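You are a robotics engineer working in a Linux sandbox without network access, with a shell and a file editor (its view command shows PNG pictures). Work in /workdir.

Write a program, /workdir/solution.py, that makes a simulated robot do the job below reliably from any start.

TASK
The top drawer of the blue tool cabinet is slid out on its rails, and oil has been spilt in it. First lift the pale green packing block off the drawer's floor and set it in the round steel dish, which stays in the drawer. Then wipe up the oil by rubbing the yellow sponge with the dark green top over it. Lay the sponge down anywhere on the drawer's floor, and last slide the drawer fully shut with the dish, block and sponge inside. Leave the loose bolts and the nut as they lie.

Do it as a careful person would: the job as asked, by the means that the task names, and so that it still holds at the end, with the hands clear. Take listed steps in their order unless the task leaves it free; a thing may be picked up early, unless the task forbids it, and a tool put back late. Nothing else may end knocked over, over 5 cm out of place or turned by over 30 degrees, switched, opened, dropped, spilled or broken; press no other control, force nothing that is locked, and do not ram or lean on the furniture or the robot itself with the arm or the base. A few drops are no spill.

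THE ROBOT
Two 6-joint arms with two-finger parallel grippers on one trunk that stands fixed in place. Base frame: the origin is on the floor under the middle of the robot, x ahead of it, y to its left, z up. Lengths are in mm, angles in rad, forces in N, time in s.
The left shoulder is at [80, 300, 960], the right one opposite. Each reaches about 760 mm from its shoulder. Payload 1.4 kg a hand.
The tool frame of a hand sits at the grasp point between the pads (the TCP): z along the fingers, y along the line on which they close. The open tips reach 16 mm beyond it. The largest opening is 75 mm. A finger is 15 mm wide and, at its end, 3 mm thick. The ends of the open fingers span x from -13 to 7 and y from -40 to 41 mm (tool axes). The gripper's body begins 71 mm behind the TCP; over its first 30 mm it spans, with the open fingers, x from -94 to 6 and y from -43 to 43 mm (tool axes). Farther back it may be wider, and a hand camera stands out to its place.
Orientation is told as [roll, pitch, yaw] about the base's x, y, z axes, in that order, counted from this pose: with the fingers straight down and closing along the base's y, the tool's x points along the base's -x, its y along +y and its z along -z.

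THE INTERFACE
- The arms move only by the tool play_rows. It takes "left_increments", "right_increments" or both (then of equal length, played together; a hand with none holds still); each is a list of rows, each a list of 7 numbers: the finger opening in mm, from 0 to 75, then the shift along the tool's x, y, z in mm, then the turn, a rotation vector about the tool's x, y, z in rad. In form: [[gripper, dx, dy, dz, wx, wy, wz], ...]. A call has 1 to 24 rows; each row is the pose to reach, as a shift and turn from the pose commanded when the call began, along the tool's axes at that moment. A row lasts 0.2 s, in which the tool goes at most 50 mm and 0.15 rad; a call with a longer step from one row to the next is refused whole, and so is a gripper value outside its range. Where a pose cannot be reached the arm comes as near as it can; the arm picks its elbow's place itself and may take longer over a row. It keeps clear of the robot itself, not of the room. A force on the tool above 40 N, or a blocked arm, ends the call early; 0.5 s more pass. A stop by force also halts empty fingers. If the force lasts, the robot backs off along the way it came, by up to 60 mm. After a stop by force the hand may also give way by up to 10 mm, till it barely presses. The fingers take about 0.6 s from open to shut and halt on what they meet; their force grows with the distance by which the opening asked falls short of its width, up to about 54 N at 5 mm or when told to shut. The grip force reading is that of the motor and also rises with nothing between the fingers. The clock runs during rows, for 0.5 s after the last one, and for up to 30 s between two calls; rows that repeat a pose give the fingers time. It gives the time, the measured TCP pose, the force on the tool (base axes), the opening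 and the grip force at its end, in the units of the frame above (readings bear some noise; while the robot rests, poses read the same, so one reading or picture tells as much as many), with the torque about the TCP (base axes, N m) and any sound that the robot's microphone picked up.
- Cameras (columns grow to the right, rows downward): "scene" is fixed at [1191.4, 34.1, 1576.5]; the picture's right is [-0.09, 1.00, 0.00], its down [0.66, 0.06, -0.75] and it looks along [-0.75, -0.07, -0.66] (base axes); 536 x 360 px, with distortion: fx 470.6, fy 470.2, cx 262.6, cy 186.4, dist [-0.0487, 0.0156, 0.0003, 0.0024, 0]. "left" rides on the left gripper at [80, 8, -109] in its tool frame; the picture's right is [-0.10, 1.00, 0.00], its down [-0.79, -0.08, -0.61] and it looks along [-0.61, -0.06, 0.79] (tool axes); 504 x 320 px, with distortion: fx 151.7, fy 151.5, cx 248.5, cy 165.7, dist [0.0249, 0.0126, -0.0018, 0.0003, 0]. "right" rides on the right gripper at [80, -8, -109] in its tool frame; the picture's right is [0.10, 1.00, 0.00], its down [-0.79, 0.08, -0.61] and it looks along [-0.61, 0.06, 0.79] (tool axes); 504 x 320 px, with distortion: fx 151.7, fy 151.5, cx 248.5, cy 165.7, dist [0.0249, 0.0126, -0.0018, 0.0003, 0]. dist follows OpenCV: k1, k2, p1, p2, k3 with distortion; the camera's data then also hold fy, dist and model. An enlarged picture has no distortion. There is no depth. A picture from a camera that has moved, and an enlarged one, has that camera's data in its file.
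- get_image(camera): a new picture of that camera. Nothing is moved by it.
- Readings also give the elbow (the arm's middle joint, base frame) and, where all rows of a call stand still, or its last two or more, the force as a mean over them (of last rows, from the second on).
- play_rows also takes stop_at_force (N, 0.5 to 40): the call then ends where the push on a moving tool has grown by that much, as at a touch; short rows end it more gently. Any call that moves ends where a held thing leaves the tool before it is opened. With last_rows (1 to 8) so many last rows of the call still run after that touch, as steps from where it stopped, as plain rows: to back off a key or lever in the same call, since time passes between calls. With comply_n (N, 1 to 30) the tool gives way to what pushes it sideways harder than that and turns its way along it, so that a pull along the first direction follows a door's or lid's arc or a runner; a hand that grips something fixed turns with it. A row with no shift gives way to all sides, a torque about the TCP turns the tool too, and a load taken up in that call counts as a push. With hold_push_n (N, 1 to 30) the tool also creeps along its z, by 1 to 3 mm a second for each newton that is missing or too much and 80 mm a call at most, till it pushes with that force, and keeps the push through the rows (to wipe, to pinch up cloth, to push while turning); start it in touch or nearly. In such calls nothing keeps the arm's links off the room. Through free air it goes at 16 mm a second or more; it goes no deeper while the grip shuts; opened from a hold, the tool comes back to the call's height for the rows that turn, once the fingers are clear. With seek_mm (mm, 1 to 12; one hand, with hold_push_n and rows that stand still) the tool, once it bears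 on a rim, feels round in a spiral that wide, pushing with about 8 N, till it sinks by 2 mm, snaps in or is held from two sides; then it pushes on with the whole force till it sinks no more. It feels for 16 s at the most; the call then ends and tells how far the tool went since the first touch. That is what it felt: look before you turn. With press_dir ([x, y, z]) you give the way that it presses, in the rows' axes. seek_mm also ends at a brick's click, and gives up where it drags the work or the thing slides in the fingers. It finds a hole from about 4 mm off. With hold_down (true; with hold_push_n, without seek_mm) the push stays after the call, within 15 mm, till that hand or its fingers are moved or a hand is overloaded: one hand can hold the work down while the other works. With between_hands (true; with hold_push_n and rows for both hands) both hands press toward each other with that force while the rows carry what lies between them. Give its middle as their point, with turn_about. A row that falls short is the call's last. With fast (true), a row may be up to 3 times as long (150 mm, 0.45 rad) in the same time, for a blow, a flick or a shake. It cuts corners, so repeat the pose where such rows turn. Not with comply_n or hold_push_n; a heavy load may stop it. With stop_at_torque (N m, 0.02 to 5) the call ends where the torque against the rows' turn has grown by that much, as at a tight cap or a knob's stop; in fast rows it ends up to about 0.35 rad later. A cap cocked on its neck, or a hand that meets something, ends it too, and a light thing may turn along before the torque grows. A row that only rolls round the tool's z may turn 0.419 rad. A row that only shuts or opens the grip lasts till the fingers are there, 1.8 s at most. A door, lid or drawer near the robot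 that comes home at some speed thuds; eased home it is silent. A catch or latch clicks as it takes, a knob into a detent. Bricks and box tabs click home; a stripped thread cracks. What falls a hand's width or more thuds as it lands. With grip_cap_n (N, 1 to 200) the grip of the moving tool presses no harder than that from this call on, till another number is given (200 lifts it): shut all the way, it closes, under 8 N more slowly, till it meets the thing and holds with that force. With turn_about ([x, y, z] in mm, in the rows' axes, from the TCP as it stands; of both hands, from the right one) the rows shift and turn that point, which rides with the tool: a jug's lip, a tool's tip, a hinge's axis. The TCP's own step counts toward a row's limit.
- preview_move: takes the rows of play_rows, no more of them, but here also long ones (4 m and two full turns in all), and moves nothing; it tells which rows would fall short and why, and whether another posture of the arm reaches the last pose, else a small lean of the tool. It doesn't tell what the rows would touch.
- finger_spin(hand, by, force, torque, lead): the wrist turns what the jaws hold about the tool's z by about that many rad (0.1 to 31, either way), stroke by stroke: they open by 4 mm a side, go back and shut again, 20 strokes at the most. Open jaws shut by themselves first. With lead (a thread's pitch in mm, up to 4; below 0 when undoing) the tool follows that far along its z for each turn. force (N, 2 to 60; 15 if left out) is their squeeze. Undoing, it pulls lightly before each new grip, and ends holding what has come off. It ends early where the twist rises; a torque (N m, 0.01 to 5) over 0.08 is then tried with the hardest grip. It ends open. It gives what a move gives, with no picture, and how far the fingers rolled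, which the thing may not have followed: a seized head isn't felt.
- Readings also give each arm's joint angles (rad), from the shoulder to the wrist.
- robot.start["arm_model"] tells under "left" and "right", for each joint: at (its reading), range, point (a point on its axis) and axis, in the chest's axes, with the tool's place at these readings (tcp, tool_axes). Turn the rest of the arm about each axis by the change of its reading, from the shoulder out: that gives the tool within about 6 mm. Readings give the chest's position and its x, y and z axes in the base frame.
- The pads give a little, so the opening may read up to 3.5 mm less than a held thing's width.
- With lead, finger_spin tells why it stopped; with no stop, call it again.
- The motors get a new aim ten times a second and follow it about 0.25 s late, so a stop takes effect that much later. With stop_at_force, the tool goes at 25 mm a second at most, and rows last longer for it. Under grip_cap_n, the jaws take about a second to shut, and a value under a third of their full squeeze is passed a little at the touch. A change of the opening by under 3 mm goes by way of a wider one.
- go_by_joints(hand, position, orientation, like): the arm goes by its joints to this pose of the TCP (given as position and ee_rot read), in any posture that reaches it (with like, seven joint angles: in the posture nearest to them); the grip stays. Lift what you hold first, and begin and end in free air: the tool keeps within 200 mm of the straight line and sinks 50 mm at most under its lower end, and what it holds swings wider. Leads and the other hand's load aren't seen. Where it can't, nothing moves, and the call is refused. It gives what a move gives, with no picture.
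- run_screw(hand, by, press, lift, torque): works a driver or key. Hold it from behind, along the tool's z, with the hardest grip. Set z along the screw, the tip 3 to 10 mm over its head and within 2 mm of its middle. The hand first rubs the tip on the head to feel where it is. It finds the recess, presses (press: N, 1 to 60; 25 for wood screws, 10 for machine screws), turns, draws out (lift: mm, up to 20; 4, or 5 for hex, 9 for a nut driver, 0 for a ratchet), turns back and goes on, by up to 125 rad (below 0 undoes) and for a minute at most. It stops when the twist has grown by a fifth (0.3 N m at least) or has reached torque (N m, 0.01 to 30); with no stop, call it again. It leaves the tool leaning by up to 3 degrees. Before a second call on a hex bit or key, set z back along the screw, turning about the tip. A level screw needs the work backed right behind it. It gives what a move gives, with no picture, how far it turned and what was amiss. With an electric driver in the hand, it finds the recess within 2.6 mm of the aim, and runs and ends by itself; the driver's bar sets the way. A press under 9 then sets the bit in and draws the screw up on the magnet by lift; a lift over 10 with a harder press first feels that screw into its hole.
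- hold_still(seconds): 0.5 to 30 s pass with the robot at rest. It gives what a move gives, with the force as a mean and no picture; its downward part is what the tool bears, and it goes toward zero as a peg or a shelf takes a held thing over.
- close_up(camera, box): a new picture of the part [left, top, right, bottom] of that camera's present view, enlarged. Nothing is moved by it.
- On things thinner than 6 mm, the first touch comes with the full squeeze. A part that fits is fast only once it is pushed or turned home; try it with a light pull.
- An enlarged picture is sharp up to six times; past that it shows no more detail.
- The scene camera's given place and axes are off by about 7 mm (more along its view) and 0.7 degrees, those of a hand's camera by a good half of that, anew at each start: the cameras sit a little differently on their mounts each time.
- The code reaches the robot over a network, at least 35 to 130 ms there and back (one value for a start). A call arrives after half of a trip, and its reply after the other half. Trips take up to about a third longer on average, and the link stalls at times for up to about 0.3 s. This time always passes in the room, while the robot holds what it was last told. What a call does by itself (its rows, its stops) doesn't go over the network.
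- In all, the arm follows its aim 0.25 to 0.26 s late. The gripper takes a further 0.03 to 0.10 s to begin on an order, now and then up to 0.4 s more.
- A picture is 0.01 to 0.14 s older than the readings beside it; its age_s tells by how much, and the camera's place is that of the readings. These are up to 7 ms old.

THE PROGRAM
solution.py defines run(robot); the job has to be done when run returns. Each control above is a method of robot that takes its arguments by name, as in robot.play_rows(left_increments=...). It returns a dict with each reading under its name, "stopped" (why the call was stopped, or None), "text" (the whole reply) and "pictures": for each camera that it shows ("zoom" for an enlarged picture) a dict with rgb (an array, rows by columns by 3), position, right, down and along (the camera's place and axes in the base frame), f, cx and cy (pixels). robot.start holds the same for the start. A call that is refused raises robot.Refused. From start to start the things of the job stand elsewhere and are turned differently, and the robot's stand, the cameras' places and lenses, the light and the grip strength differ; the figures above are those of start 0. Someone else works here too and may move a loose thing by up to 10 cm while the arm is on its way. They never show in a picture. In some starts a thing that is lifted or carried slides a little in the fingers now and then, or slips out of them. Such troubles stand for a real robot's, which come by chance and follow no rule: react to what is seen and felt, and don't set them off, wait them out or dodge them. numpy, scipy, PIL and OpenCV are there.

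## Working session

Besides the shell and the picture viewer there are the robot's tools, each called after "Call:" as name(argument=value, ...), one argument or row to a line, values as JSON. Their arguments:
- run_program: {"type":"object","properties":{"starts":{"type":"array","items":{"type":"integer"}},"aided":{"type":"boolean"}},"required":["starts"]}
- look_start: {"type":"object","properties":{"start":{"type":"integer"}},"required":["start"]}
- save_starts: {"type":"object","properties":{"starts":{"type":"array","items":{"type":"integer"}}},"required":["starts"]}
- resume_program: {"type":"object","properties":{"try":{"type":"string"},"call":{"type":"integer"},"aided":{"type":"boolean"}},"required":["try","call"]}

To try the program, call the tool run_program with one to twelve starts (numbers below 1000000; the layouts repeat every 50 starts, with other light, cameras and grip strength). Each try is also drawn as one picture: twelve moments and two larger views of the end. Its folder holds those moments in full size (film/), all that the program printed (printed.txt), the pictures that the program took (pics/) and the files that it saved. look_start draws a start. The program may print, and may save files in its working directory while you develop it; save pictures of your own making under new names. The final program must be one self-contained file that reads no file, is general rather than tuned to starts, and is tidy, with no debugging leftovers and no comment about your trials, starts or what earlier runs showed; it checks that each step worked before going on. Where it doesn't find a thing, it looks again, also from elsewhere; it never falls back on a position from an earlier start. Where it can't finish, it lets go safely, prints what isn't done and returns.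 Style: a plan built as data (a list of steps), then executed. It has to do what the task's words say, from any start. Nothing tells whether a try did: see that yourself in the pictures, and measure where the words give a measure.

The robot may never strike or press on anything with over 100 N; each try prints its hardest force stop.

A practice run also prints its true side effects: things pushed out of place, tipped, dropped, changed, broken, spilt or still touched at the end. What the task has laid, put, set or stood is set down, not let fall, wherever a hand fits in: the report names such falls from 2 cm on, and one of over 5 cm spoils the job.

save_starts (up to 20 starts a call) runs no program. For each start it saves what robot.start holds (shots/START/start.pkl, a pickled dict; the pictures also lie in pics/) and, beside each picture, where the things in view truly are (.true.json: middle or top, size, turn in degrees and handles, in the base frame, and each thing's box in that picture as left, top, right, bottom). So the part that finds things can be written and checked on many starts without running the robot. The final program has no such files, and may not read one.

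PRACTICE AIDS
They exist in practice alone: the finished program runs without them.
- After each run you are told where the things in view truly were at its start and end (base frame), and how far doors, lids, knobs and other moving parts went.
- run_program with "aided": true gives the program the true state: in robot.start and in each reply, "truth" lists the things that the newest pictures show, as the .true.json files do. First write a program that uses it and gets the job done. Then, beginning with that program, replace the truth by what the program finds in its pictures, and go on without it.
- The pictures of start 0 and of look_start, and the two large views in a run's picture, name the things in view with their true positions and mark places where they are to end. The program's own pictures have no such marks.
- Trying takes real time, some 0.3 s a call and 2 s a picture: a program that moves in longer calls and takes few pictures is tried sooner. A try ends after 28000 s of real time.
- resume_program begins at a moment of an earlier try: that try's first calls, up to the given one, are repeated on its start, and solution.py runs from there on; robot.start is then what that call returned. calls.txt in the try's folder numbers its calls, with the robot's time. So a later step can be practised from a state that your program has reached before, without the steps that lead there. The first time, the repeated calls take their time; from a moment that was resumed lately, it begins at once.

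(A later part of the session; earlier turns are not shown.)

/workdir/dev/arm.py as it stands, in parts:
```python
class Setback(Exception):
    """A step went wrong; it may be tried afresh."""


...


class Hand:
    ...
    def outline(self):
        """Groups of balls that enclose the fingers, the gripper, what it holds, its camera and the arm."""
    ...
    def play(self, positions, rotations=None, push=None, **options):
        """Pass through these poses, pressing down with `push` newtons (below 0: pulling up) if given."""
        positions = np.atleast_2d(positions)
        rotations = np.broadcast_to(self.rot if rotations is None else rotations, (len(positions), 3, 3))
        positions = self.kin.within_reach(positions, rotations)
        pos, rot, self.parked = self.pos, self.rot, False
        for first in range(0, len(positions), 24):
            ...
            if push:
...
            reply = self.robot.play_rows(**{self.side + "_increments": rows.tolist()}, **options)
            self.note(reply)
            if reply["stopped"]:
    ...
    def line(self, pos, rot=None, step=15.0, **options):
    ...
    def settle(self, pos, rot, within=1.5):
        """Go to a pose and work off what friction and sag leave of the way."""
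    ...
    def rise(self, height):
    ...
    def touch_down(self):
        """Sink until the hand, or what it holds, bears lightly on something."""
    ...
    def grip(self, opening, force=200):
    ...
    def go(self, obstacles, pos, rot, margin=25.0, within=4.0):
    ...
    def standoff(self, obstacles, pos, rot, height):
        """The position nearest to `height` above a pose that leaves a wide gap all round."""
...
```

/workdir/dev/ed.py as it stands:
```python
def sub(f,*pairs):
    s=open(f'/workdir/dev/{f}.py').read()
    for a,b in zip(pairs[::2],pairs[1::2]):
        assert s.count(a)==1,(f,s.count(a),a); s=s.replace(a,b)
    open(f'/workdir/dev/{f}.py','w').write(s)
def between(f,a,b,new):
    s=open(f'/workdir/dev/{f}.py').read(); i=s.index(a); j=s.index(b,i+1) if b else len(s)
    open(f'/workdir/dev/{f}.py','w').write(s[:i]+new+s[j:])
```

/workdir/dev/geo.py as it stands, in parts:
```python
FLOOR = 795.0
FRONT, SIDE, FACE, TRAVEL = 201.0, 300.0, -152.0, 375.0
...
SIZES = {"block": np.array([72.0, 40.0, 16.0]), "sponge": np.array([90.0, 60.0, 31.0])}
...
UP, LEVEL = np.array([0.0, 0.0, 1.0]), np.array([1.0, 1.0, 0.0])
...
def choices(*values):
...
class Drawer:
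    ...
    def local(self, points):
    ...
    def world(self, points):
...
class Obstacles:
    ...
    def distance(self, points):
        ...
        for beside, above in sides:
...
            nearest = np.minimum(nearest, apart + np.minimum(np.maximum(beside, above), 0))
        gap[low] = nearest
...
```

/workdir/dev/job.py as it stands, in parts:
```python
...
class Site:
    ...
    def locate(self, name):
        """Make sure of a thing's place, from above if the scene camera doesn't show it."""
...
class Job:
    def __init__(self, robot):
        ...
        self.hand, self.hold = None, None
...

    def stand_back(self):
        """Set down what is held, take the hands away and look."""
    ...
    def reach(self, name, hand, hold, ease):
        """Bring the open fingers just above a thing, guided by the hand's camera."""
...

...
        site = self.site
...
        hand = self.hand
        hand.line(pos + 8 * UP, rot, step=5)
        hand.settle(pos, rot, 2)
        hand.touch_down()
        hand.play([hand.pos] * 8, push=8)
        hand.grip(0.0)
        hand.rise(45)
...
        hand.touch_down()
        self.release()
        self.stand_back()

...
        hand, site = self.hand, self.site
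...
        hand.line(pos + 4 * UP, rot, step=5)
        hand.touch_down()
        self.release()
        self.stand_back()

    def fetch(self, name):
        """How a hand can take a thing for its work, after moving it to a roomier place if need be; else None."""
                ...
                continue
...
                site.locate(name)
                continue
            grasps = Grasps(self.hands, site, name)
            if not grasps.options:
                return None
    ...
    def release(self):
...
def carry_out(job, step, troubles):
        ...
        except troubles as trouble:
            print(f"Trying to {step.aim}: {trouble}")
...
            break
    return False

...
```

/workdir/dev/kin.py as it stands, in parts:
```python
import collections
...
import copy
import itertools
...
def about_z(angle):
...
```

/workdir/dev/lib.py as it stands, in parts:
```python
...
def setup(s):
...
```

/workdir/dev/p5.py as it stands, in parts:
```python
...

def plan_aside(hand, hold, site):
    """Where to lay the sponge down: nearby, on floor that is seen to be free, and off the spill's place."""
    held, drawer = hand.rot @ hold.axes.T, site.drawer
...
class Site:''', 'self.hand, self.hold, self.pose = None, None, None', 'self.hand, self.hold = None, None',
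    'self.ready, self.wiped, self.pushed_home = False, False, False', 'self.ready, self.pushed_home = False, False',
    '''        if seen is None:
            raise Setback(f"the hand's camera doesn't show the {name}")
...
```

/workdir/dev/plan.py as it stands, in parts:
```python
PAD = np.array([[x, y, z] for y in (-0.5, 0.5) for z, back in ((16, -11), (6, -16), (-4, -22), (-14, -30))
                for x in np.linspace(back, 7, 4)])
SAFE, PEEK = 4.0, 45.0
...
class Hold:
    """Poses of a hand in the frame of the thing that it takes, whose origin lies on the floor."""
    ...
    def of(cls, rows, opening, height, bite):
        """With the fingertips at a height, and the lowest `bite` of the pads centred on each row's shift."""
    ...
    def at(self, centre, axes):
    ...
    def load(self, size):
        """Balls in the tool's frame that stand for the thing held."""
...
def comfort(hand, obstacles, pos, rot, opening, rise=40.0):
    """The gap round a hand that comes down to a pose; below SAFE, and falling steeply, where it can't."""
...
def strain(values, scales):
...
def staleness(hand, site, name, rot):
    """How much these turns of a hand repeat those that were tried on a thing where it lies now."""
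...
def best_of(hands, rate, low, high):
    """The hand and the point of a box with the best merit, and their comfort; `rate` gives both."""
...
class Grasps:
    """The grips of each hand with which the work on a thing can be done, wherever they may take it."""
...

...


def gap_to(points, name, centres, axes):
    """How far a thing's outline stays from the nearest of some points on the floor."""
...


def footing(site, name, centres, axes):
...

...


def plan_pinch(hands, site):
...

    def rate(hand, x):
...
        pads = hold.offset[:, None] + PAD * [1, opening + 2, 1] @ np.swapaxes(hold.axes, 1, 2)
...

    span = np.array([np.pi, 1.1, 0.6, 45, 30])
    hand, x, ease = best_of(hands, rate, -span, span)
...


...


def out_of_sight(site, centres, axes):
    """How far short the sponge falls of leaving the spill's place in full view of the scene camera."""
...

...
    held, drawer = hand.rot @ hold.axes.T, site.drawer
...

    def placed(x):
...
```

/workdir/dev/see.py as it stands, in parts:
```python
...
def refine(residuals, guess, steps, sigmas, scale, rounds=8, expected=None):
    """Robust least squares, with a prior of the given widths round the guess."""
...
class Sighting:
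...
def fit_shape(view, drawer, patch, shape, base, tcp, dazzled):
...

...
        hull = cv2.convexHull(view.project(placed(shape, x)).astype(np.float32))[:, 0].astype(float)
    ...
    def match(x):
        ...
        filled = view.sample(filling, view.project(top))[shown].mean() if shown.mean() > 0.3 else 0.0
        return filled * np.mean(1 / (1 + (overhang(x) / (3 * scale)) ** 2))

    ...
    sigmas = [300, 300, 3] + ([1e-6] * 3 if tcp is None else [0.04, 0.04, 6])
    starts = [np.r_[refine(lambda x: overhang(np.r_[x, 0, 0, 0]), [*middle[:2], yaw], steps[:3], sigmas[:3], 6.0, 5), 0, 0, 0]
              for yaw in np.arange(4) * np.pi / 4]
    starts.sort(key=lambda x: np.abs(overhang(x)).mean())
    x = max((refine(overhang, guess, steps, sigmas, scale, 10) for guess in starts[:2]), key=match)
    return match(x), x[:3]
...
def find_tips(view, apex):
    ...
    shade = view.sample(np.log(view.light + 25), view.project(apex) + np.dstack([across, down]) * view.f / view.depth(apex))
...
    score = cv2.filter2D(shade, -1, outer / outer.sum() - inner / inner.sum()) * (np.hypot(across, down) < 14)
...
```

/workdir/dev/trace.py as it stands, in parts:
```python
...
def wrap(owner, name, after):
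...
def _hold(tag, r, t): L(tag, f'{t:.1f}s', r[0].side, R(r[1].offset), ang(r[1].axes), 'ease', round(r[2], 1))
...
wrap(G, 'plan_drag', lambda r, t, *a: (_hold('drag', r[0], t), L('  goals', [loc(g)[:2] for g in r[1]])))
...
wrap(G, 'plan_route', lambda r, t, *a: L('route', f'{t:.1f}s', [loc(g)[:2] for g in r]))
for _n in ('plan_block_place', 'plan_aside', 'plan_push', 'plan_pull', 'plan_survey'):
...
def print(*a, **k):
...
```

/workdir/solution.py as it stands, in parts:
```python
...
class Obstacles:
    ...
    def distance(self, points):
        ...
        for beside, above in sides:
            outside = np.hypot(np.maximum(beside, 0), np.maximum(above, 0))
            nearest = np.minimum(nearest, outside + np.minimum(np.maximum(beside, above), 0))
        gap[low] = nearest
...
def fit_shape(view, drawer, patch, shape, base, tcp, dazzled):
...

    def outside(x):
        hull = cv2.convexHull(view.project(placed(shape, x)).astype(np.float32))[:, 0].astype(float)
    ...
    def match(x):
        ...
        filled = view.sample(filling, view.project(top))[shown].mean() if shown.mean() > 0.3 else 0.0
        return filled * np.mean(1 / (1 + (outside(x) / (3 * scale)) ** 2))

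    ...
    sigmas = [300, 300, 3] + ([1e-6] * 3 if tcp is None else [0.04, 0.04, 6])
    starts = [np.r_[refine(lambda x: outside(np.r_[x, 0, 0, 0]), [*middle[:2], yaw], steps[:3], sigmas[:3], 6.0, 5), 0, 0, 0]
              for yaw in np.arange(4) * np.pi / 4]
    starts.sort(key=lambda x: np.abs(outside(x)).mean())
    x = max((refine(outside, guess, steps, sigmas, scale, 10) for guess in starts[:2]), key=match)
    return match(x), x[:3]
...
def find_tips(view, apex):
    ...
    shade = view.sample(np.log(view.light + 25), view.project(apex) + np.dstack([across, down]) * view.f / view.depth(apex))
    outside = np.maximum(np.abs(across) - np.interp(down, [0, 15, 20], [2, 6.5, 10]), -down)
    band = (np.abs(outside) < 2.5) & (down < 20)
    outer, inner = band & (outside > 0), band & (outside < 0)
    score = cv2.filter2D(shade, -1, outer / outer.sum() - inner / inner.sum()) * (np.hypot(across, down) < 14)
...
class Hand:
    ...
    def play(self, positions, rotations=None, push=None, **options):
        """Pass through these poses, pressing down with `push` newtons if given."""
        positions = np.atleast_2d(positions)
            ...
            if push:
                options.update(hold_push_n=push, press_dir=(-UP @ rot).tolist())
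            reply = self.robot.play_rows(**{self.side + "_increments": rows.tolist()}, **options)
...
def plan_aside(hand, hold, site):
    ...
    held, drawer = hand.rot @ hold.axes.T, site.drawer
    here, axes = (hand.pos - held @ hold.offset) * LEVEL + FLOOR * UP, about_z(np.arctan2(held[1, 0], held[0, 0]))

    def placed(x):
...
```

```bash
cd /workdir/dev; python - <<'E'
from ed import *
sub('kin','import collections\nimport copy','import collections\nimport contextlib\nimport copy')
sub('arm','''    """A step went wrong; it may be tried afresh."""
''','''    """A step went wrong; it may be tried afresh."""


class Impasse(Exception):
    """A step can't be done with care, however often it is tried."""
''','pressing down with `push` newtons if given.','pressing down with `push` newtons (below 0: pulling up) if given.',
'options.update(hold_push_n=push, press_dir=(-UP @ rot).tolist())','options.update(hold_push_n=abs(push), press_dir=(-np.sign(push) * UP @ rot).tolist())')
sub('plan','''def gap_to(points, name, centres, axes):
    """How far a thing's outline stays from the nearest of some points on the floor."""
    beyond = np.abs((points - centres[:, None]) @ axes)[..., :2] - SIZES[name][:2] / 2
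    return (np.linalg.norm(np.maximum(beyond, 0), axis=-1) + np.minimum(beyond.max(-1), 0)).min(1)
''','''def outside(points, name):
    """How far points, told in a thing's frame, lie outside its outline."""
    beyond = np.abs(points[..., :2]) - SIZES[name][:2] / 2
    return np.linalg.norm(np.maximum(beyond, 0), axis=-1) + np.minimum(beyond.max(-1), 0)


def gap_to(points, name, centres, axes):
    """How far a thing's outline stays from the nearest of some points on the floor."""
    return outside((points - centres[:, None]) @ axes, name).min(1)
''','''def out_of_sight(''','''def find_snag(site):
    """The sponge's corner that is caught in a wall, with the way out of that wall; None if it lies free."""
    sponge, drawer = site.things["sponge"], site.drawer
    points = sponge.world(choices([-0.5, 0.5], [-0.5, 0.5], [0]) * sponge.size)
    normals = np.array([[1.0, 0, 0], [0, 1, 0], [0, -1, 0]])
    depths = drawer.local(points) @ normals.T - [FRONT - drawer.slid, SIDE, SIDE]
    corner, wall = np.unravel_index(depths.argmax(), depths.shape)
    tries = sum(np.linalg.norm(centre - sponge.centre) < 20 for _, centre, _ in site.tried)
    inward = -drawer.axes @ normals[wall]
    return (points[corner] + depths.max() * inward, inward) if depths.max() > max(1 - 3 * tries, -6) else None


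def plan_pinch(hands, site):
    """A grip across a corner of the sponge, as deep as there is room for."""
    sponge, obstacles, opening = site.things["sponge"], site.obstacles("sponge"), 70.0

    def rate(hand, x):
        hold = Hold.of(x, opening, 6, 24)
        pos, rot = hold.at(sponge.centre, sponge.axes)
        pads = hold.offset[:, None] + PAD * [1, opening + 2, 1] @ np.swapaxes(hold.axes, 1, 2)
        ease = np.minimum(comfort(hand, obstacles, pos, rot, opening), np.maximum(outside(pads, "sponge"), pads[..., 2] - 30).min(1) + 4)
        bite = -outside(x[:, 3:], "sponge")
        cost = staleness(hand, site, "sponge", rot) + strain(x[:, 1:3], [0.6, 0.3]) + 80 * np.maximum(np.arccos(-rot[:, 2, 2]) - 0.9, 0)
        return ease + 6 * np.minimum(ease - SAFE - 1, 0) + 2 * np.minimum(bite, 24) + 4 * np.minimum(bite - 12, 0) - cost, ease

    span = np.array([np.pi, 1.1, 0.6, 45, 30])
    hand, x, ease = best_of(hands, rate, -span, span)
    return hand, Hold.of(x, opening, 6, 24)[0], ease


def plan_sway(hand, site, rot, corner, inward, side):
    """Where the hand goes next, level with where it is: close to the wall, and to one side of the caught corner."""
    shifts = choices(np.arange(-40, 41, 10), np.arange(15, 96, 8))
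    places = corner * LEVEL + hand.pos[2] * UP + shifts @ [np.cross(UP, inward), inward]
    ease = comfort(hand, site.obstacles("sponge"), places, np.tile(rot, (len(places), 1, 1)), 10.0)
    far = np.maximum(np.linalg.norm(places - hand.pos, axis=1) - 60, 0) + np.maximum(130 + FLOOR - hand.pos[2] - shifts[:, 1] * 1.6, 0)
    return places[np.argmax(8 * np.minimum(ease, 12) + shifts @ [side, -0.7] - 2 * far)]


def out_of_sight(''','''def plan_aside(hand, hold, site):
    """Where to lay the sponge down: nearby, on floor that is seen to be free, and off the spill's place."""''','''def plan_aside(hand, hold, site, here=None):
    """Where to lay the sponge down: near a given place or its own, on floor that is seen to be free, and off the spill's place."""''',
'''    here, axes = (hand.pos - held @ hold.offset) * LEVEL + FLOOR * UP, about_z(np.arctan2(held[1, 0], held[0, 0]))
''','''    here = (hand.pos - held @ hold.offset) * LEVEL + FLOOR * UP if here is None else here
    axes = about_z(np.arctan2(held[1, 0], held[0, 0]))
''')
sub('job','''        self.ready, self.pushed_home = False, False
''','''        self.ready, self.pushed_home, self.tugs = False, False, 0
''','''    def fetch(self, name):''','''    def free_sponge(self, corner, inward):
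        """Pinch the sponge's loose end, and work its caught corner up the wall and off the top with a gentle, swaying pull."""
        site = self.site
        if self.tugs == 3:
            raise Impasse("the sponge is stuck fast in the drawer's wall")
        self.tugs += 1
        pos, rot = self.reach("sponge", *plan_pinch(self.hands, site))
        hand = self.hand
        hand.line(pos + 8 * UP, rot, step=5)
        hand.settle(pos, rot, 2)
        hand.touch_down()
        hand.play([hand.pos] * 8, push=8)
        hand.grip(0.0)
        hand.rise(45)
        for stroke in range(20):
            with contextlib.suppress(Setback):
                hand.line(plan_sway(hand, site, rot, corner, inward, (-1) ** stroke), rot, step=3, push=-min(7 + stroke, 14))
            if hand.pos[2] > FLOOR + 235:
                return self.drape_sponge()
        hand.line(pos + 30 * UP, rot, step=5)
        hand.touch_down()
        self.release()
        self.stand_back()

    def drape_sponge(self):
        """Lower a sponge that hangs by a corner slantwise, so that it comes to lie flat."""
        hand, site = self.hand, self.site
        hand.load = self.hold.load(SIZES["sponge"])
        pos, rot, _ = plan_aside(hand, self.hold, site, site.drawer.world([30, 130, FLOOR]))
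        above = hand.standoff(site.obstacles("sponge"), pos - rot @ self.hold.axes.T @ self.hold.offset * LEVEL, rot, 80)
        hand.go(site.obstacles("sponge"), np.r_[above[:2], FLOOR + 225], rot, within=15)
        hand.line(above, rot, step=10)
        hand.line(pos + 4 * UP, rot, step=5)
        hand.touch_down()
        self.release()
        self.stand_back()

    def fetch(self, name):''','''            grasps = Grasps(self.hands, site, name)
''','''            snag = find_snag(site) if name == "sponge" else None
            if snag is not None:
                self.free_sponge(*snag)
                site.locate(name)
                continue
            grasps = Grasps(self.hands, site, name)
''','''            print(f"Trying to {step.aim}: {trouble}")
''','''            print(f"Trying to {step.aim}: {trouble}")
        except Impasse as reason:
            print(f"Unable to {step.aim}: {reason}")
            break
''')
sub('see','''    def outside(x):''','''    def overhang(x):''','(outside(x) / (3','(overhang(x) / (3','lambda x: outside(np.r_','lambda x: overhang(np.r_','np.abs(outside(x)).mean()','np.abs(overhang(x)).mean()','refine(outside, guess','refine(overhang, guess',
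 '''    outside = np.maximum(np.abs(across) - np.interp(down, [0, 15, 20], [2, 6.5, 10]), -down)
    band = (np.abs(outside) < 2.5) & (down < 20)
    outer, inner = band & (outside > 0), band & (outside < 0)''','''    beyond = np.maximum(np.abs(across) - np.interp(down, [0, 15, 20], [2, 6.5, 10]), -down)
    band = (np.abs(beyond) < 2.5) & (down < 20)
    outer, inner = band & (beyond > 0), band & (beyond < 0)''')
sub('geo','''            outside = np.hypot(np.maximum(beside, 0), np.maximum(above, 0))
            nearest = np.minimum(nearest, outside + np''','''            apart = np.hypot(np.maximum(beside, 0), np.maximum(above, 0))
            nearest = np.minimum(nearest, apart + np''')
sub('trace',"wrap(G, 'plan_route'","wrap(G, 'plan_pinch', lambda r, t, *a: _hold('pinch', r, t))\nwrap(G, 'plan_route'")
E
cat > z4.py <<'E'
from lib import *
for s in range(50):
    job,site,H=setup(s); sn=find_snag(site)
    if sn is None: continue
    h,hold,e=plan_pinch(H,site); t=site.things['sponge']; pos,rot=hold.at(t.centre,t.axes); l=lambda p:site.drawer.local(p)[:2].round().astype(int).tolist(); out=[]
    h.pos=pos+45*UP
    for k in range(4): h.pos=plan_sway(h,site,rot,*sn,(-1)**k); out.append(l(h.pos)); h.pos=h.pos+25*UP
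    print(s,l(sn[0]),h.side,f'e{e:.1f} tilt {deg(np.arccos(-rot[2,2])):.0f}',hold.offset.round(),l(pos),out)
E
OMP_NUM_THREADS=1 python z4.py
```

```text
1 [201, 199] right e2.5 tilt 43 [-28. -11.  40.] [142, 176] [[146, 159], [146, 179], [170, 159], [178, 219]]
9 [201, 166] left e-0.8 tilt 63 [ 39. -23.  39.] [156, 157] [[146, 126], [146, 136], [146, 126], [146, 126]]
18 [122, 300] right e5.7 tilt 40 [-17.  -8.  39.] [126, 237] [[132, 229], [132, 229], [162, 245], [162, 229]]
29 [122, 300] right e5.8 tilt 37 [-26.   2.  37.] [72, 256] [[82, 269], [82, 277], [92, 285], [162, 285]]
37 [134, 300] right e4.6 tilt 43 [-18.  -9.  40.] [130, 235] [[134, 237], [134, 237], [154, 261], [174, 285]]
41 [201, 257] right e4.6 tilt 60 [-40.  18.  36.] [145, 191] [[146, 217], [154, 217], [162, 217], [186, 237]]
43 [154, 300] right e5.1 tilt 35 [-22. -16.  38.] [122, 230] [[134, 213], [134, 205], [164, 237], [174, 229]]
```

```bash
cd /workdir; ls; ls dev; wc -l dev/{kin,geo,see,arm,plan,job}.py; cat dev/build.sh; sh dev/build.sh trace.py; wc solution.py
```

```text
dev
pics
runs
shots
solution.py
start0
a.txt
a0
a1
all.txt
arm.py
b.txt
build.sh
c1.py
c2.py
common.py
e10.py
e11.py
e12.py
e13.py
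e14.py
e15.py
e16.py
ed.py
exp1.py
exp2.py
exp3.py
exp4.py
exp5.py
exp6.py
exp7.py
exp8.py
exp9.py
f2.py
f3.py
f4.py
f5.py
f6.py
f7.py
f8.py
f9.py
feas.py
fitdims.py
fitdims2.py
fits.pkl
g1.py
g2.py
g3.py
g4.py
g5.py
g6.py
g7.py
geo.py
h1.py
hand0.py
job.py
kin.py
l1.py
l2.py
lg.sh
lib.py
m1.py
m2.py
mock.py
mv.pkl
o1.py
o2.py
old
p1.py
p2.py
p3.py
p4.py
p5.py
pinch0.py
pinch1.py
plan.py
r1.py
rect.py
rp.py
see.py
sheet.py
sheet0.png
sheet1.png
sheet2.png
sheet3.png
sheet4.png
sheet5.png
t1.py
t2.py
t3.py
t4.py
t5.py
t6.py
t7.py
t8.py
tab.py
trace.py
v.png
v1.py
v2.png
v3.py
vo.py
vv.py
z1.py
z2.py
z3.py
z4.py
   87 dev/kin.py
  110 dev/geo.py
  361 dev/see.py
  182 dev/arm.py
  354 dev/plan.py
  452 dev/job.py
 1546 total
cd /workdir/dev; cat kin.py geo.py see.py arm.py plan.py job.py $@ > ../solution.py; python -m py_compile ../solution.py && rm -rf ../__pycache__; wc -l ../solution.py
1604 ../solution.py
 1604 10191 83445 solution.py
```

```bash
cd /workdir; cat dev/job.py
```

```text
DROPS = 25
LEVEL_WIDTH, WIDTH_LOSS = 38.7, 17.0


class Site:
    """What the cameras have shown of the drawer and of the things in it."""

    def __init__(self, robot, hands):
        self.robot, self.hands = robot, hands
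        self.drawer, self.correction, self.view = None, (np.zeros(3), np.zeros(3)), None
        self.things, self.dish, self.in_scene = {}, None, set()
        self.floor, self.oil = None, None
        self.spill, self.zone, self.wet, self.rounds = None, False, False, 0
        self.tried = []

    def obstacles(self, without=None):
        posts = [] if self.floor is None else self.floor.posts(self.drawer)
        for name, thing in self.things.items():
            length, width, height = thing.size
            if name != without:
                ends = thing.world(np.outer([-0.5, 0.5], [length - width + 5, 0, 0]))
                posts += [(x, y, 0.6 * width, height) for x, y, _ in ends]
        return Obstacles(self.drawer, self.dish, posts)

    def free_floor(self, name, points):
        """How far these points of the floor are from the walls and from all things but one."""
        return np.minimum(self.obstacles(name).distance(points + 6 * UP), np.linalg.norm(points - self.dish, axis=-1) - DISH_RADIUS)

    def scene_view(self):
        view = View(self.robot.get_image(camera="scene")["pictures"]["scene"])
        for hand in self.hands:
            view.cover(hand.outline(), 10)
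        return view

    def find_drawer(self):
        found = find_drawer(self.scene_view())
        if found is not None:
            self.drawer, *self.correction = found
        return found is not None

    def look(self):
        """Take in the drawer and whatever the scene camera shows in it."""
        self.view = self.scene_view().corrected(*self.correction)
        slid = find_slide(self.view, self.drawer)
        if abs(slid - self.drawer.slid) > 4:
            self.drawer.slid = slid
        self.in_scene = {name for name in ("dish", *SIZES) if self.drawer.slid < 200 and self.sight(name, self.view)}

    def sight(self, name, view, tcp=None):
        found = find_dish(view, self.drawer) if name == "dish" else find_thing(view, self.drawer, name, tcp)
        if found is None:
            return False
        if name == "dish":
            self.dish = found
        elif self.dish is not None and np.linalg.norm(found.centre - self.dish) < DISH_RADIUS:
            self.things[name] = find_thing(view, self.drawer, name, tcp, DISH_BASE) or found
        else:
            self.things[name] = found
        return True

    def surveys(self, spots):
        """Views from a hand's camera above each of these spots in turn."""
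        for spot in spots:
            hand, pos, rot, ease = plan_survey(self.hands, self.obstacles(), spot)
            if ease > 25:
                hand.opening = OPEN
                hand.go(self.obstacles(), pos, rot, margin=35, within=15)
                view, tcp = hand.view(), hand.pos
                hand.park(self.obstacles())
                yield view, tcp

    def floor_spots(self):
        return self.drawer.world([[80 - self.drawer.slid / 2, v, FLOOR] for v in (0, -190, 190)])

    def locate(self, name):
        """Make sure of a thing's place, from above if the scene camera doesn't show it."""
        if name not in self.in_scene and not any(self.sight(name, *seen) for seen in self.surveys(self.floor_spots())):
            raise Setback(f"the {name} is not to be seen")

    def map_floor(self, view):
        rim = about_z(np.arange(16) * np.pi / 8)[:, :, 0] * DISH_RADIUS + self.dish
        solids = [np.vstack([rim, rim + DISH_HEIGHT * UP])]
        solids += [thing.world(corners([-0.5, -0.5, 0], [0.5, 0.5, 1]) * thing.size) for thing in self.things.values()]
        return FloorMap(view, self.drawer, solids)

    def find_oil(self):
        """Bring up to date which cells of the floor are oily; those that don't show count as they were last seen."""
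        spots = self.floor_spots() if self.spill is None else [self.floor.points(self.spill, self.drawer).mean(0)]
        for view, _ in itertools.chain([(self.view, None)], self.surveys(spots)):
            floor = self.map_floor(view)
            spill = None if self.rounds else floor.spill()
            if spill is not None and (self.spill is None or (spill & self.spill).sum() > spill.sum() / 3):
                self.spill = spill if self.spill is None else self.spill | spill
                self.zone, self.wet = self.zone | floor.near(spill, 20), self.wet | spill
            if self.spill is not None:
                floor.sort_out(self.zone)
                self.wet = floor.traces(self.zone) | (self.wet & ~(floor.shown & (self.rounds > 0)))
                self.floor, self.oil = floor, floor.points(self.wet, self.drawer)
                if not self.rounds or (self.wet & ~floor.shown).sum() < max(DROPS, (self.wet & floor.shown).sum()):
                    return
        if self.spill is None:
            raise Setback("the oil is not to be seen")


class Job:
    def __init__(self, robot):
        self.hands = [Hand(robot, side) for side in ("left", "right")]
        self.site = Site(robot, self.hands)
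        self.hand, self.hold = None, None
        self.ready, self.pushed_home, self.tugs = False, False, 0

    def stand_back(self):
        """Set down what is held, take the hands away and look."""
        for hand in self.hands:
            if hand.load is not None:
                if hand.width > 4:
                    hand.touch_down()
                self.release()
        if self.site.drawer is not None:
            for hand in self.hands:
                if hand.pos[2] < FLOOR + 60 and not hand.parked:
                    hand.withdraw(Obstacles(self.site.drawer, self.site.dish))
                hand.park(self.site.obstacles())
        if self.ready:
            self.site.look()

    def get_ready(self):
        if not self.site.find_drawer():
            for hand in self.hands:
                hand.line(np.minimum(hand.pos + 80 * UP, [np.inf, np.inf, 1100]))
            raise Setback("the drawer is not to be seen")
        for hand in self.hands:
            hand.park(self.site.obstacles())
            hand.calibrate(self.site.obstacles())
        self.ready = self.site.find_drawer()

    def is_ready(self):
        return self.ready

    def resight(self, name, tolerance, gain=1.0):
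        """Look at a thing with the hand's camera, and tie the hand's readings to where it shows."""
        hand, known = self.hand, self.site.things[name]
        seen = find_thing(hand.view(), self.site.drawer, name, hand.pos, near=known.centre)
        if seen is None:
            return None
        if seen.axes[:, 0] @ known.axes[:, 0] < 0:
            seen.axes = about_z(np.pi) @ seen.axes
        change = seen.centre - known.centre
        if np.linalg.norm(change) > tolerance or seen.axes[:, 0] @ known.axes[:, 0] < np.cos(0.35) or seen.size[2] != known.size[2]:
            raise Setback(f"the {name} no longer lies as it did")
        hand.register(gain * change)
        known.axes = seen.axes
        return np.linalg.norm(change)

    def reach(self, name, hand, hold, ease):
        """Bring the open fingers just above a thing, guided by the hand's camera."""
        if ease < SAFE:
            raise Setback(f"no hand has room at the {name}")
        self.hand, self.hold, hand.opening = hand, hold, max(hold.opening, PEEK)
        thing, obstacles = self.site.things[name], self.site.obstacles(name)
        height = thing.size[2] - hold.offset[2] + tip_depth(hold.axes, hand.opening) + 11
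        pos, rot = hold.at(thing.centre, thing.axes)
        self.site.tried.append((hand.side, thing.centre, rot))
        hand.go(self.site.obstacles(), hand.standoff(obstacles, pos, rot, height + 25), rot)
        if self.resight(name, 32) is None:
            raise Setback(f"the hand's camera doesn't show the {name}")
        pos, rot = hold.at(thing.centre, thing.axes)
        if hand.kin.inverse(pos, rot)[1] < -0.04:
            raise Setback(f"the {name} lies farther off than it seemed")
        hand.go(obstacles, pos + (height + 12) * UP, rot, margin=10)
        for gain in (1.0, 0.7, 0.5):
            pos, rot = hold.at(thing.centre, thing.axes)
            hand.settle(pos + height * UP, rot)
            if (self.resight(name, 18, gain) or 0) < 2.5:
                break
        return hold.at(thing.centre, thing.axes)

    def drag(self, name, way, stroke=None):
        """Press the fingertips on a thing and take it along the floor."""
        press = PRESSES[name]
        plan, goals = plan_drag(self.hands, self.site, name, way, stroke or press.stroke)
        if not goals:
            raise Setback(f"no hand can move the {name} from where it lies")
        pos, rot = self.reach(name, *plan)
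        self.hand.grip(press.opening)
        self.hand.settle(pos + (press.depth + 4) * UP, rot, 2)
        self.hand.touch_down()
        if self.hand.pos[2] < pos[2] - 9:
            raise Setback(f"the fingers missed the {name}")
        self.hand.slide(goals, rot, press.force)
        self.stand_back()
        self.site.locate(name)

    def reopen(self):
        """Draw the drawer out again after work in it has made it slide."""
        out = self.site.drawer.axes[:, 0]
        hand, pos, rot, ease = plan_pull(self.hands, self.site)
        if ease > SAFE:
            hand.opening = 0.0
            hand.go(self.site.obstacles(), pos + 50 * UP, rot)
            hand.settle(pos, rot, 4)
            hand.line(pos + (self.site.drawer.slid + 50) * out, rot, step=3)
            hand.line(hand.pos - 40 * out, rot, step=6)
            self.stand_back()

    def free_sponge(self, corner, inward):
        """Pinch the sponge's loose end, and work its caught corner up the wall and off the top with a gentle, swaying pull."""
        site = self.site
        if self.tugs == 3:
            raise Impasse("the sponge is stuck fast in the drawer's wall")
        self.tugs += 1
        pos, rot = self.reach("sponge", *plan_pinch(self.hands, site))
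        hand = self.hand
        hand.line(pos + 8 * UP, rot, step=5)
        hand.settle(pos, rot, 2)
        hand.touch_down()
        hand.play([hand.pos] * 8, push=8)
        hand.grip(0.0)
        hand.rise(45)
        for stroke in range(20):
            with contextlib.suppress(Setback):
                hand.line(plan_sway(hand, site, rot, corner, inward, (-1) ** stroke), rot, step=3, push=-min(7 + stroke, 14))
            if hand.pos[2] > FLOOR + 235:
                return self.drape_sponge()
        hand.line(pos + 30 * UP, rot, step=5)
        hand.touch_down()
        self.release()
        self.stand_back()

    def drape_sponge(self):
        """Lower a sponge that hangs by a corner slantwise, so that it comes to lie flat."""
        hand, site = self.hand, self.site
        hand.load = self.hold.load(SIZES["sponge"])
        pos, rot, _ = plan_aside(hand, self.hold, site, site.drawer.world([30, 130, FLOOR]))
        above = hand.standoff(site.obstacles("sponge"), pos - rot @ self.hold.axes.T @ self.hold.offset * LEVEL, rot, 80)
        hand.go(site.obstacles("sponge"), np.r_[above[:2], FLOOR + 225], rot, within=15)
        hand.line(above, rot, step=10)
        hand.line(pos + 4 * UP, rot, step=5)
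        hand.touch_down()
        self.release()
        self.stand_back()

    def fetch(self, name):
        """How a hand can take a thing for its work, after moving it to a roomier place if need be; else None."""
        site = self.site
        for moves_left in range(6, -1, -1):
            if site.drawer.slid > 14:
                self.reopen()
                site.locate(name)
            site.find_oil()
            thing = site.things[name]
            if thing.size[2] > thing.size[1]:
                sides = thing.world(np.array([[0, -70, 0], [0, 70, 0]]))
                self.drag(name, np.array([thing.centre, sides[site.free_floor(name, sides).argmax()]]))
                continue
            snag = find_snag(site) if name == "sponge" else None
            if snag is not None:
                self.free_sponge(*snag)
                site.locate(name)
                continue
            grasps = Grasps(self.hands, site, name)
            if not grasps.options:
                return None
            plan = grasps.best()
            way = plan_route(site, name, grasps.prospects) if plan[2] < SAFE + 1 and moves_left else []
            if len(way) < 2:
                return plan if plan[2] >= SAFE else None
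            if name == "block":
                site.zone = site.zone | site.floor.near(site.floor.along(way, site.drawer), 35)
            self.drag(name, way)

    def close_on(self, name, pos, rot):
        """Lower the fingers round a thing and close them."""
        hand = self.hand
        hand.line(pos + 8 * UP, rot, step=5)
        hand.settle(pos + (4 if name == "block" else 0) * UP, rot, 2)
        if name == "block":
            hand.touch_down()
        if hand.pos[2] > pos[2] + 9:
            raise Setback(f"the fingers didn't get down beside the {name}")
        hand.load = self.hold.load(SIZES[name])
        hand.grip(0.0, GRIPS[name].force)
        if hand.width < 28:
            raise Setback(f"the fingers have no good hold on the {name}")

    def release(self):
        self.hand.load = None
        self.hand.grip(self.hold.opening)

    def pick_block(self):
        """The block's sloping sides slip from all but a level grip, which is the one that reads widest."""
        plan = self.fetch("block")
        if plan is None:
            raise Setback("no hand can take the block to the dish")
        pos, rot = self.reach("block", *plan)
        leans, lean, misfit = np.linspace(-0.11, 0.11, 23), 0.0, 0.0
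        for tries_left in range(4, -1, -1):
            self.close_on("block", pos, turn(lean * np.cross(rot[:, 1], UP)) @ rot)
            if self.hand.width > LEVEL_WIDTH - 0.45 or not tries_left:
                break
            misfit += (self.hand.width - LEVEL_WIDTH + WIDTH_LOSS * np.abs(leans - lean)) ** 2
            lean = leans[misfit.argmin()]
            self.release()
        self.hand.rise(25)
        if self.hand.width < LEVEL_WIDTH - 2:
            raise Setback("the block is slipping")

    def place_block(self):
        hand, site = self.hand, self.site
        for tolerance in (0, 4, 4, 8):
            pos, rot, ease = plan_block_place(hand, self.hold, site)
            if ease < SAFE:
                raise Setback("the hand has no room in the dish")
            hand.go(site.obstacles("block"), pos + (DISH_HEIGHT - DISH_BASE + 16) * UP, rot, margin=14)
            dish = find_dish(hand.view(), site.drawer, site.dish)
            if dish is None:
                dish = find_dish(site.scene_view().corrected(*site.correction), site.drawer, site.dish)
            if dish is None:
                raise Setback("the dish is not to be seen")
            change = dish - site.dish
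            if np.linalg.norm(change) < 15:
                break
            site.dish = dish
        hand.settle(pos + change + (DISH_HEIGHT - DISH_BASE + 10) * UP, rot, 3)
        hand.line(pos + change + 8 * UP, rot, step=6)
        hand.touch_down()
        self.hold.opening = min(hand.width + 14, OPEN)
        self.release()

    def block_in_dish(self):
        self.site.locate("dish")
        self.site.locate("block")
        return np.linalg.norm(self.site.things["block"].centre - self.site.dish) < DISH_FLOOR - 20

    def wipe_oil(self):
        """Wipe with the sponge in the fingers, or under the fingertips where no grip on it reaches all of the oil."""
        plan = self.fetch("sponge")
        for action in (self.rub, self.shove_sponge_aside) if plan is None else (lambda: self.pick_sponge(plan), self.wipe, self.lay_sponge):
            action()

    def pick_sponge(self, plan):
        self.close_on("sponge", *self.reach("sponge", *plan))
        self.hand.rise(18)
        if self.hand.width < 22:
            raise Setback("the sponge is slipping")

    def wipe(self):
        hand, obstacles = self.hand, self.site.obstacles("sponge")
        lanes, rot, ease = plan_wipe(hand, self.hold, self.site)
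        if ease < SAFE - 12:
            raise Setback("the hand has no room over the oil")
        for start, end in [*lanes, *lanes[-2::-1]]:
            hand.go(obstacles, start + 16 * UP, rot, margin=12, within=6)
            hand.line(start + 2 * UP, rot, step=5)
            hand.touch_down()
            hand.line(np.r_[end[:2], hand.pos[2]] + 10 * (end - start) / np.linalg.norm(end - start), rot, step=8)
            hand.rise(20)
        self.site.rounds += 1

    def lay_sponge(self):
        hand = self.hand
        pos, rot, ease = plan_aside(hand, self.hold, self.site)
        if ease < SAFE:
            raise Setback("there is no free place for the sponge")
        hand.go(self.site.obstacles("sponge"), pos + 14 * UP, rot, margin=12)
        hand.line(pos + 4 * UP, rot, step=5)
        hand.touch_down()
        self.release()

    def shift_sponge(self, appeal):
        for _ in range(4):
            way = plan_route(self.site, "sponge", appeal)
            if np.linalg.norm(way[0] - way[-1]) < 40:
                break
            self.drag("sponge", way)

    def rub(self):
        site = self.site
        zigzag = np.concatenate([lane[::1 if index % 2 else -1] for index, lane in enumerate(wipe_lanes(site))])
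        self.shift_sponge(lambda cells: 25 - np.linalg.norm(cells - zigzag[0], axis=1))
        self.drag("sponge", np.vstack([site.things["sponge"].centre, zigzag, zigzag[-2::-1]]), np.inf)
        site.rounds += 1

    def shove_sponge_aside(self):
        self.shift_sponge(lambda cells: 12 + out_of_sight(self.site, cells, self.site.things["sponge"].axes))

    def oil_gone(self):
        self.site.locate("sponge")
        self.site.find_oil()
        return self.site.rounds > 0 and len(self.site.oil) < DROPS * self.site.rounds ** 2

    def push_drawer(self):
        drawer, out = self.site.drawer, self.site.drawer.axes[:, 0]
        hand, pos, rot, ease = plan_push(self.hands, self.site)
        if ease < SAFE:
            raise Setback("no hand can follow the drawer in")
        hand.opening = 0.0
        hand.go(self.site.obstacles(), pos + 45 * out, rot, within=3)
        home = pos - (TRAVEL - drawer.slid) * out
        hand.line(pos - 15 * out, rot, step=5)
        for _ in range(14):
            if (hand.pos - home) @ out > 50:
                hand.line(home + max((hand.pos - home) @ out - 40, 35) * out, rot, step=8)
                drawer.slid = TRAVEL - (hand.pos - home) @ out
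        for _ in range(14):
            before = (hand.pos - home) @ out
            hand.line(home + (before - 10) * out, rot, step=3)
            if before - (hand.pos - home) @ out < 4 and before < 25:
                self.pushed_home, drawer.slid = True, TRAVEL
                break
        hand.line(hand.pos + 60 * out, rot)

    def drawer_shut(self):
        return self.pushed_home and self.site.drawer.slid > TRAVEL - 25


Step = collections.namedtuple("Step", "aim actions done tries")

PLAN = [
    Step("find the open drawer", [Job.get_ready], Job.is_ready, 3),
    Step("set the packing block in the dish", [Job.pick_block, Job.place_block], Job.block_in_dish, 8),
    Step("wipe up the oil and lay the sponge down", [Job.wipe_oil], Job.oil_gone, 8),
    Step("slide the drawer shut", [Job.push_drawer], Job.drawer_shut, 3),
]


def carry_out(job, step, troubles):
    """Work at a step until a look shows it done; the hands are empty and clear at each look."""
    for tries_left in range(step.tries, -1, -1):
        try:
            job.stand_back()
            if step.done(job):
                return True
            for action in step.actions if tries_left else []:
                action(job)
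        except troubles as trouble:
            print(f"Trying to {step.aim}: {trouble}")
        except Impasse as reason:
            print(f"Unable to {step.aim}: {reason}")
            break
    return False


def run(robot):
    job = Job(robot)
    for index, step in enumerate(PLAN):
        if not carry_out(job, step, (Setback, robot.Refused)):
            print("Not done: " + "; ".join(left.aim for left in PLAN[index:]))
            return
    print("The job is done.")
```

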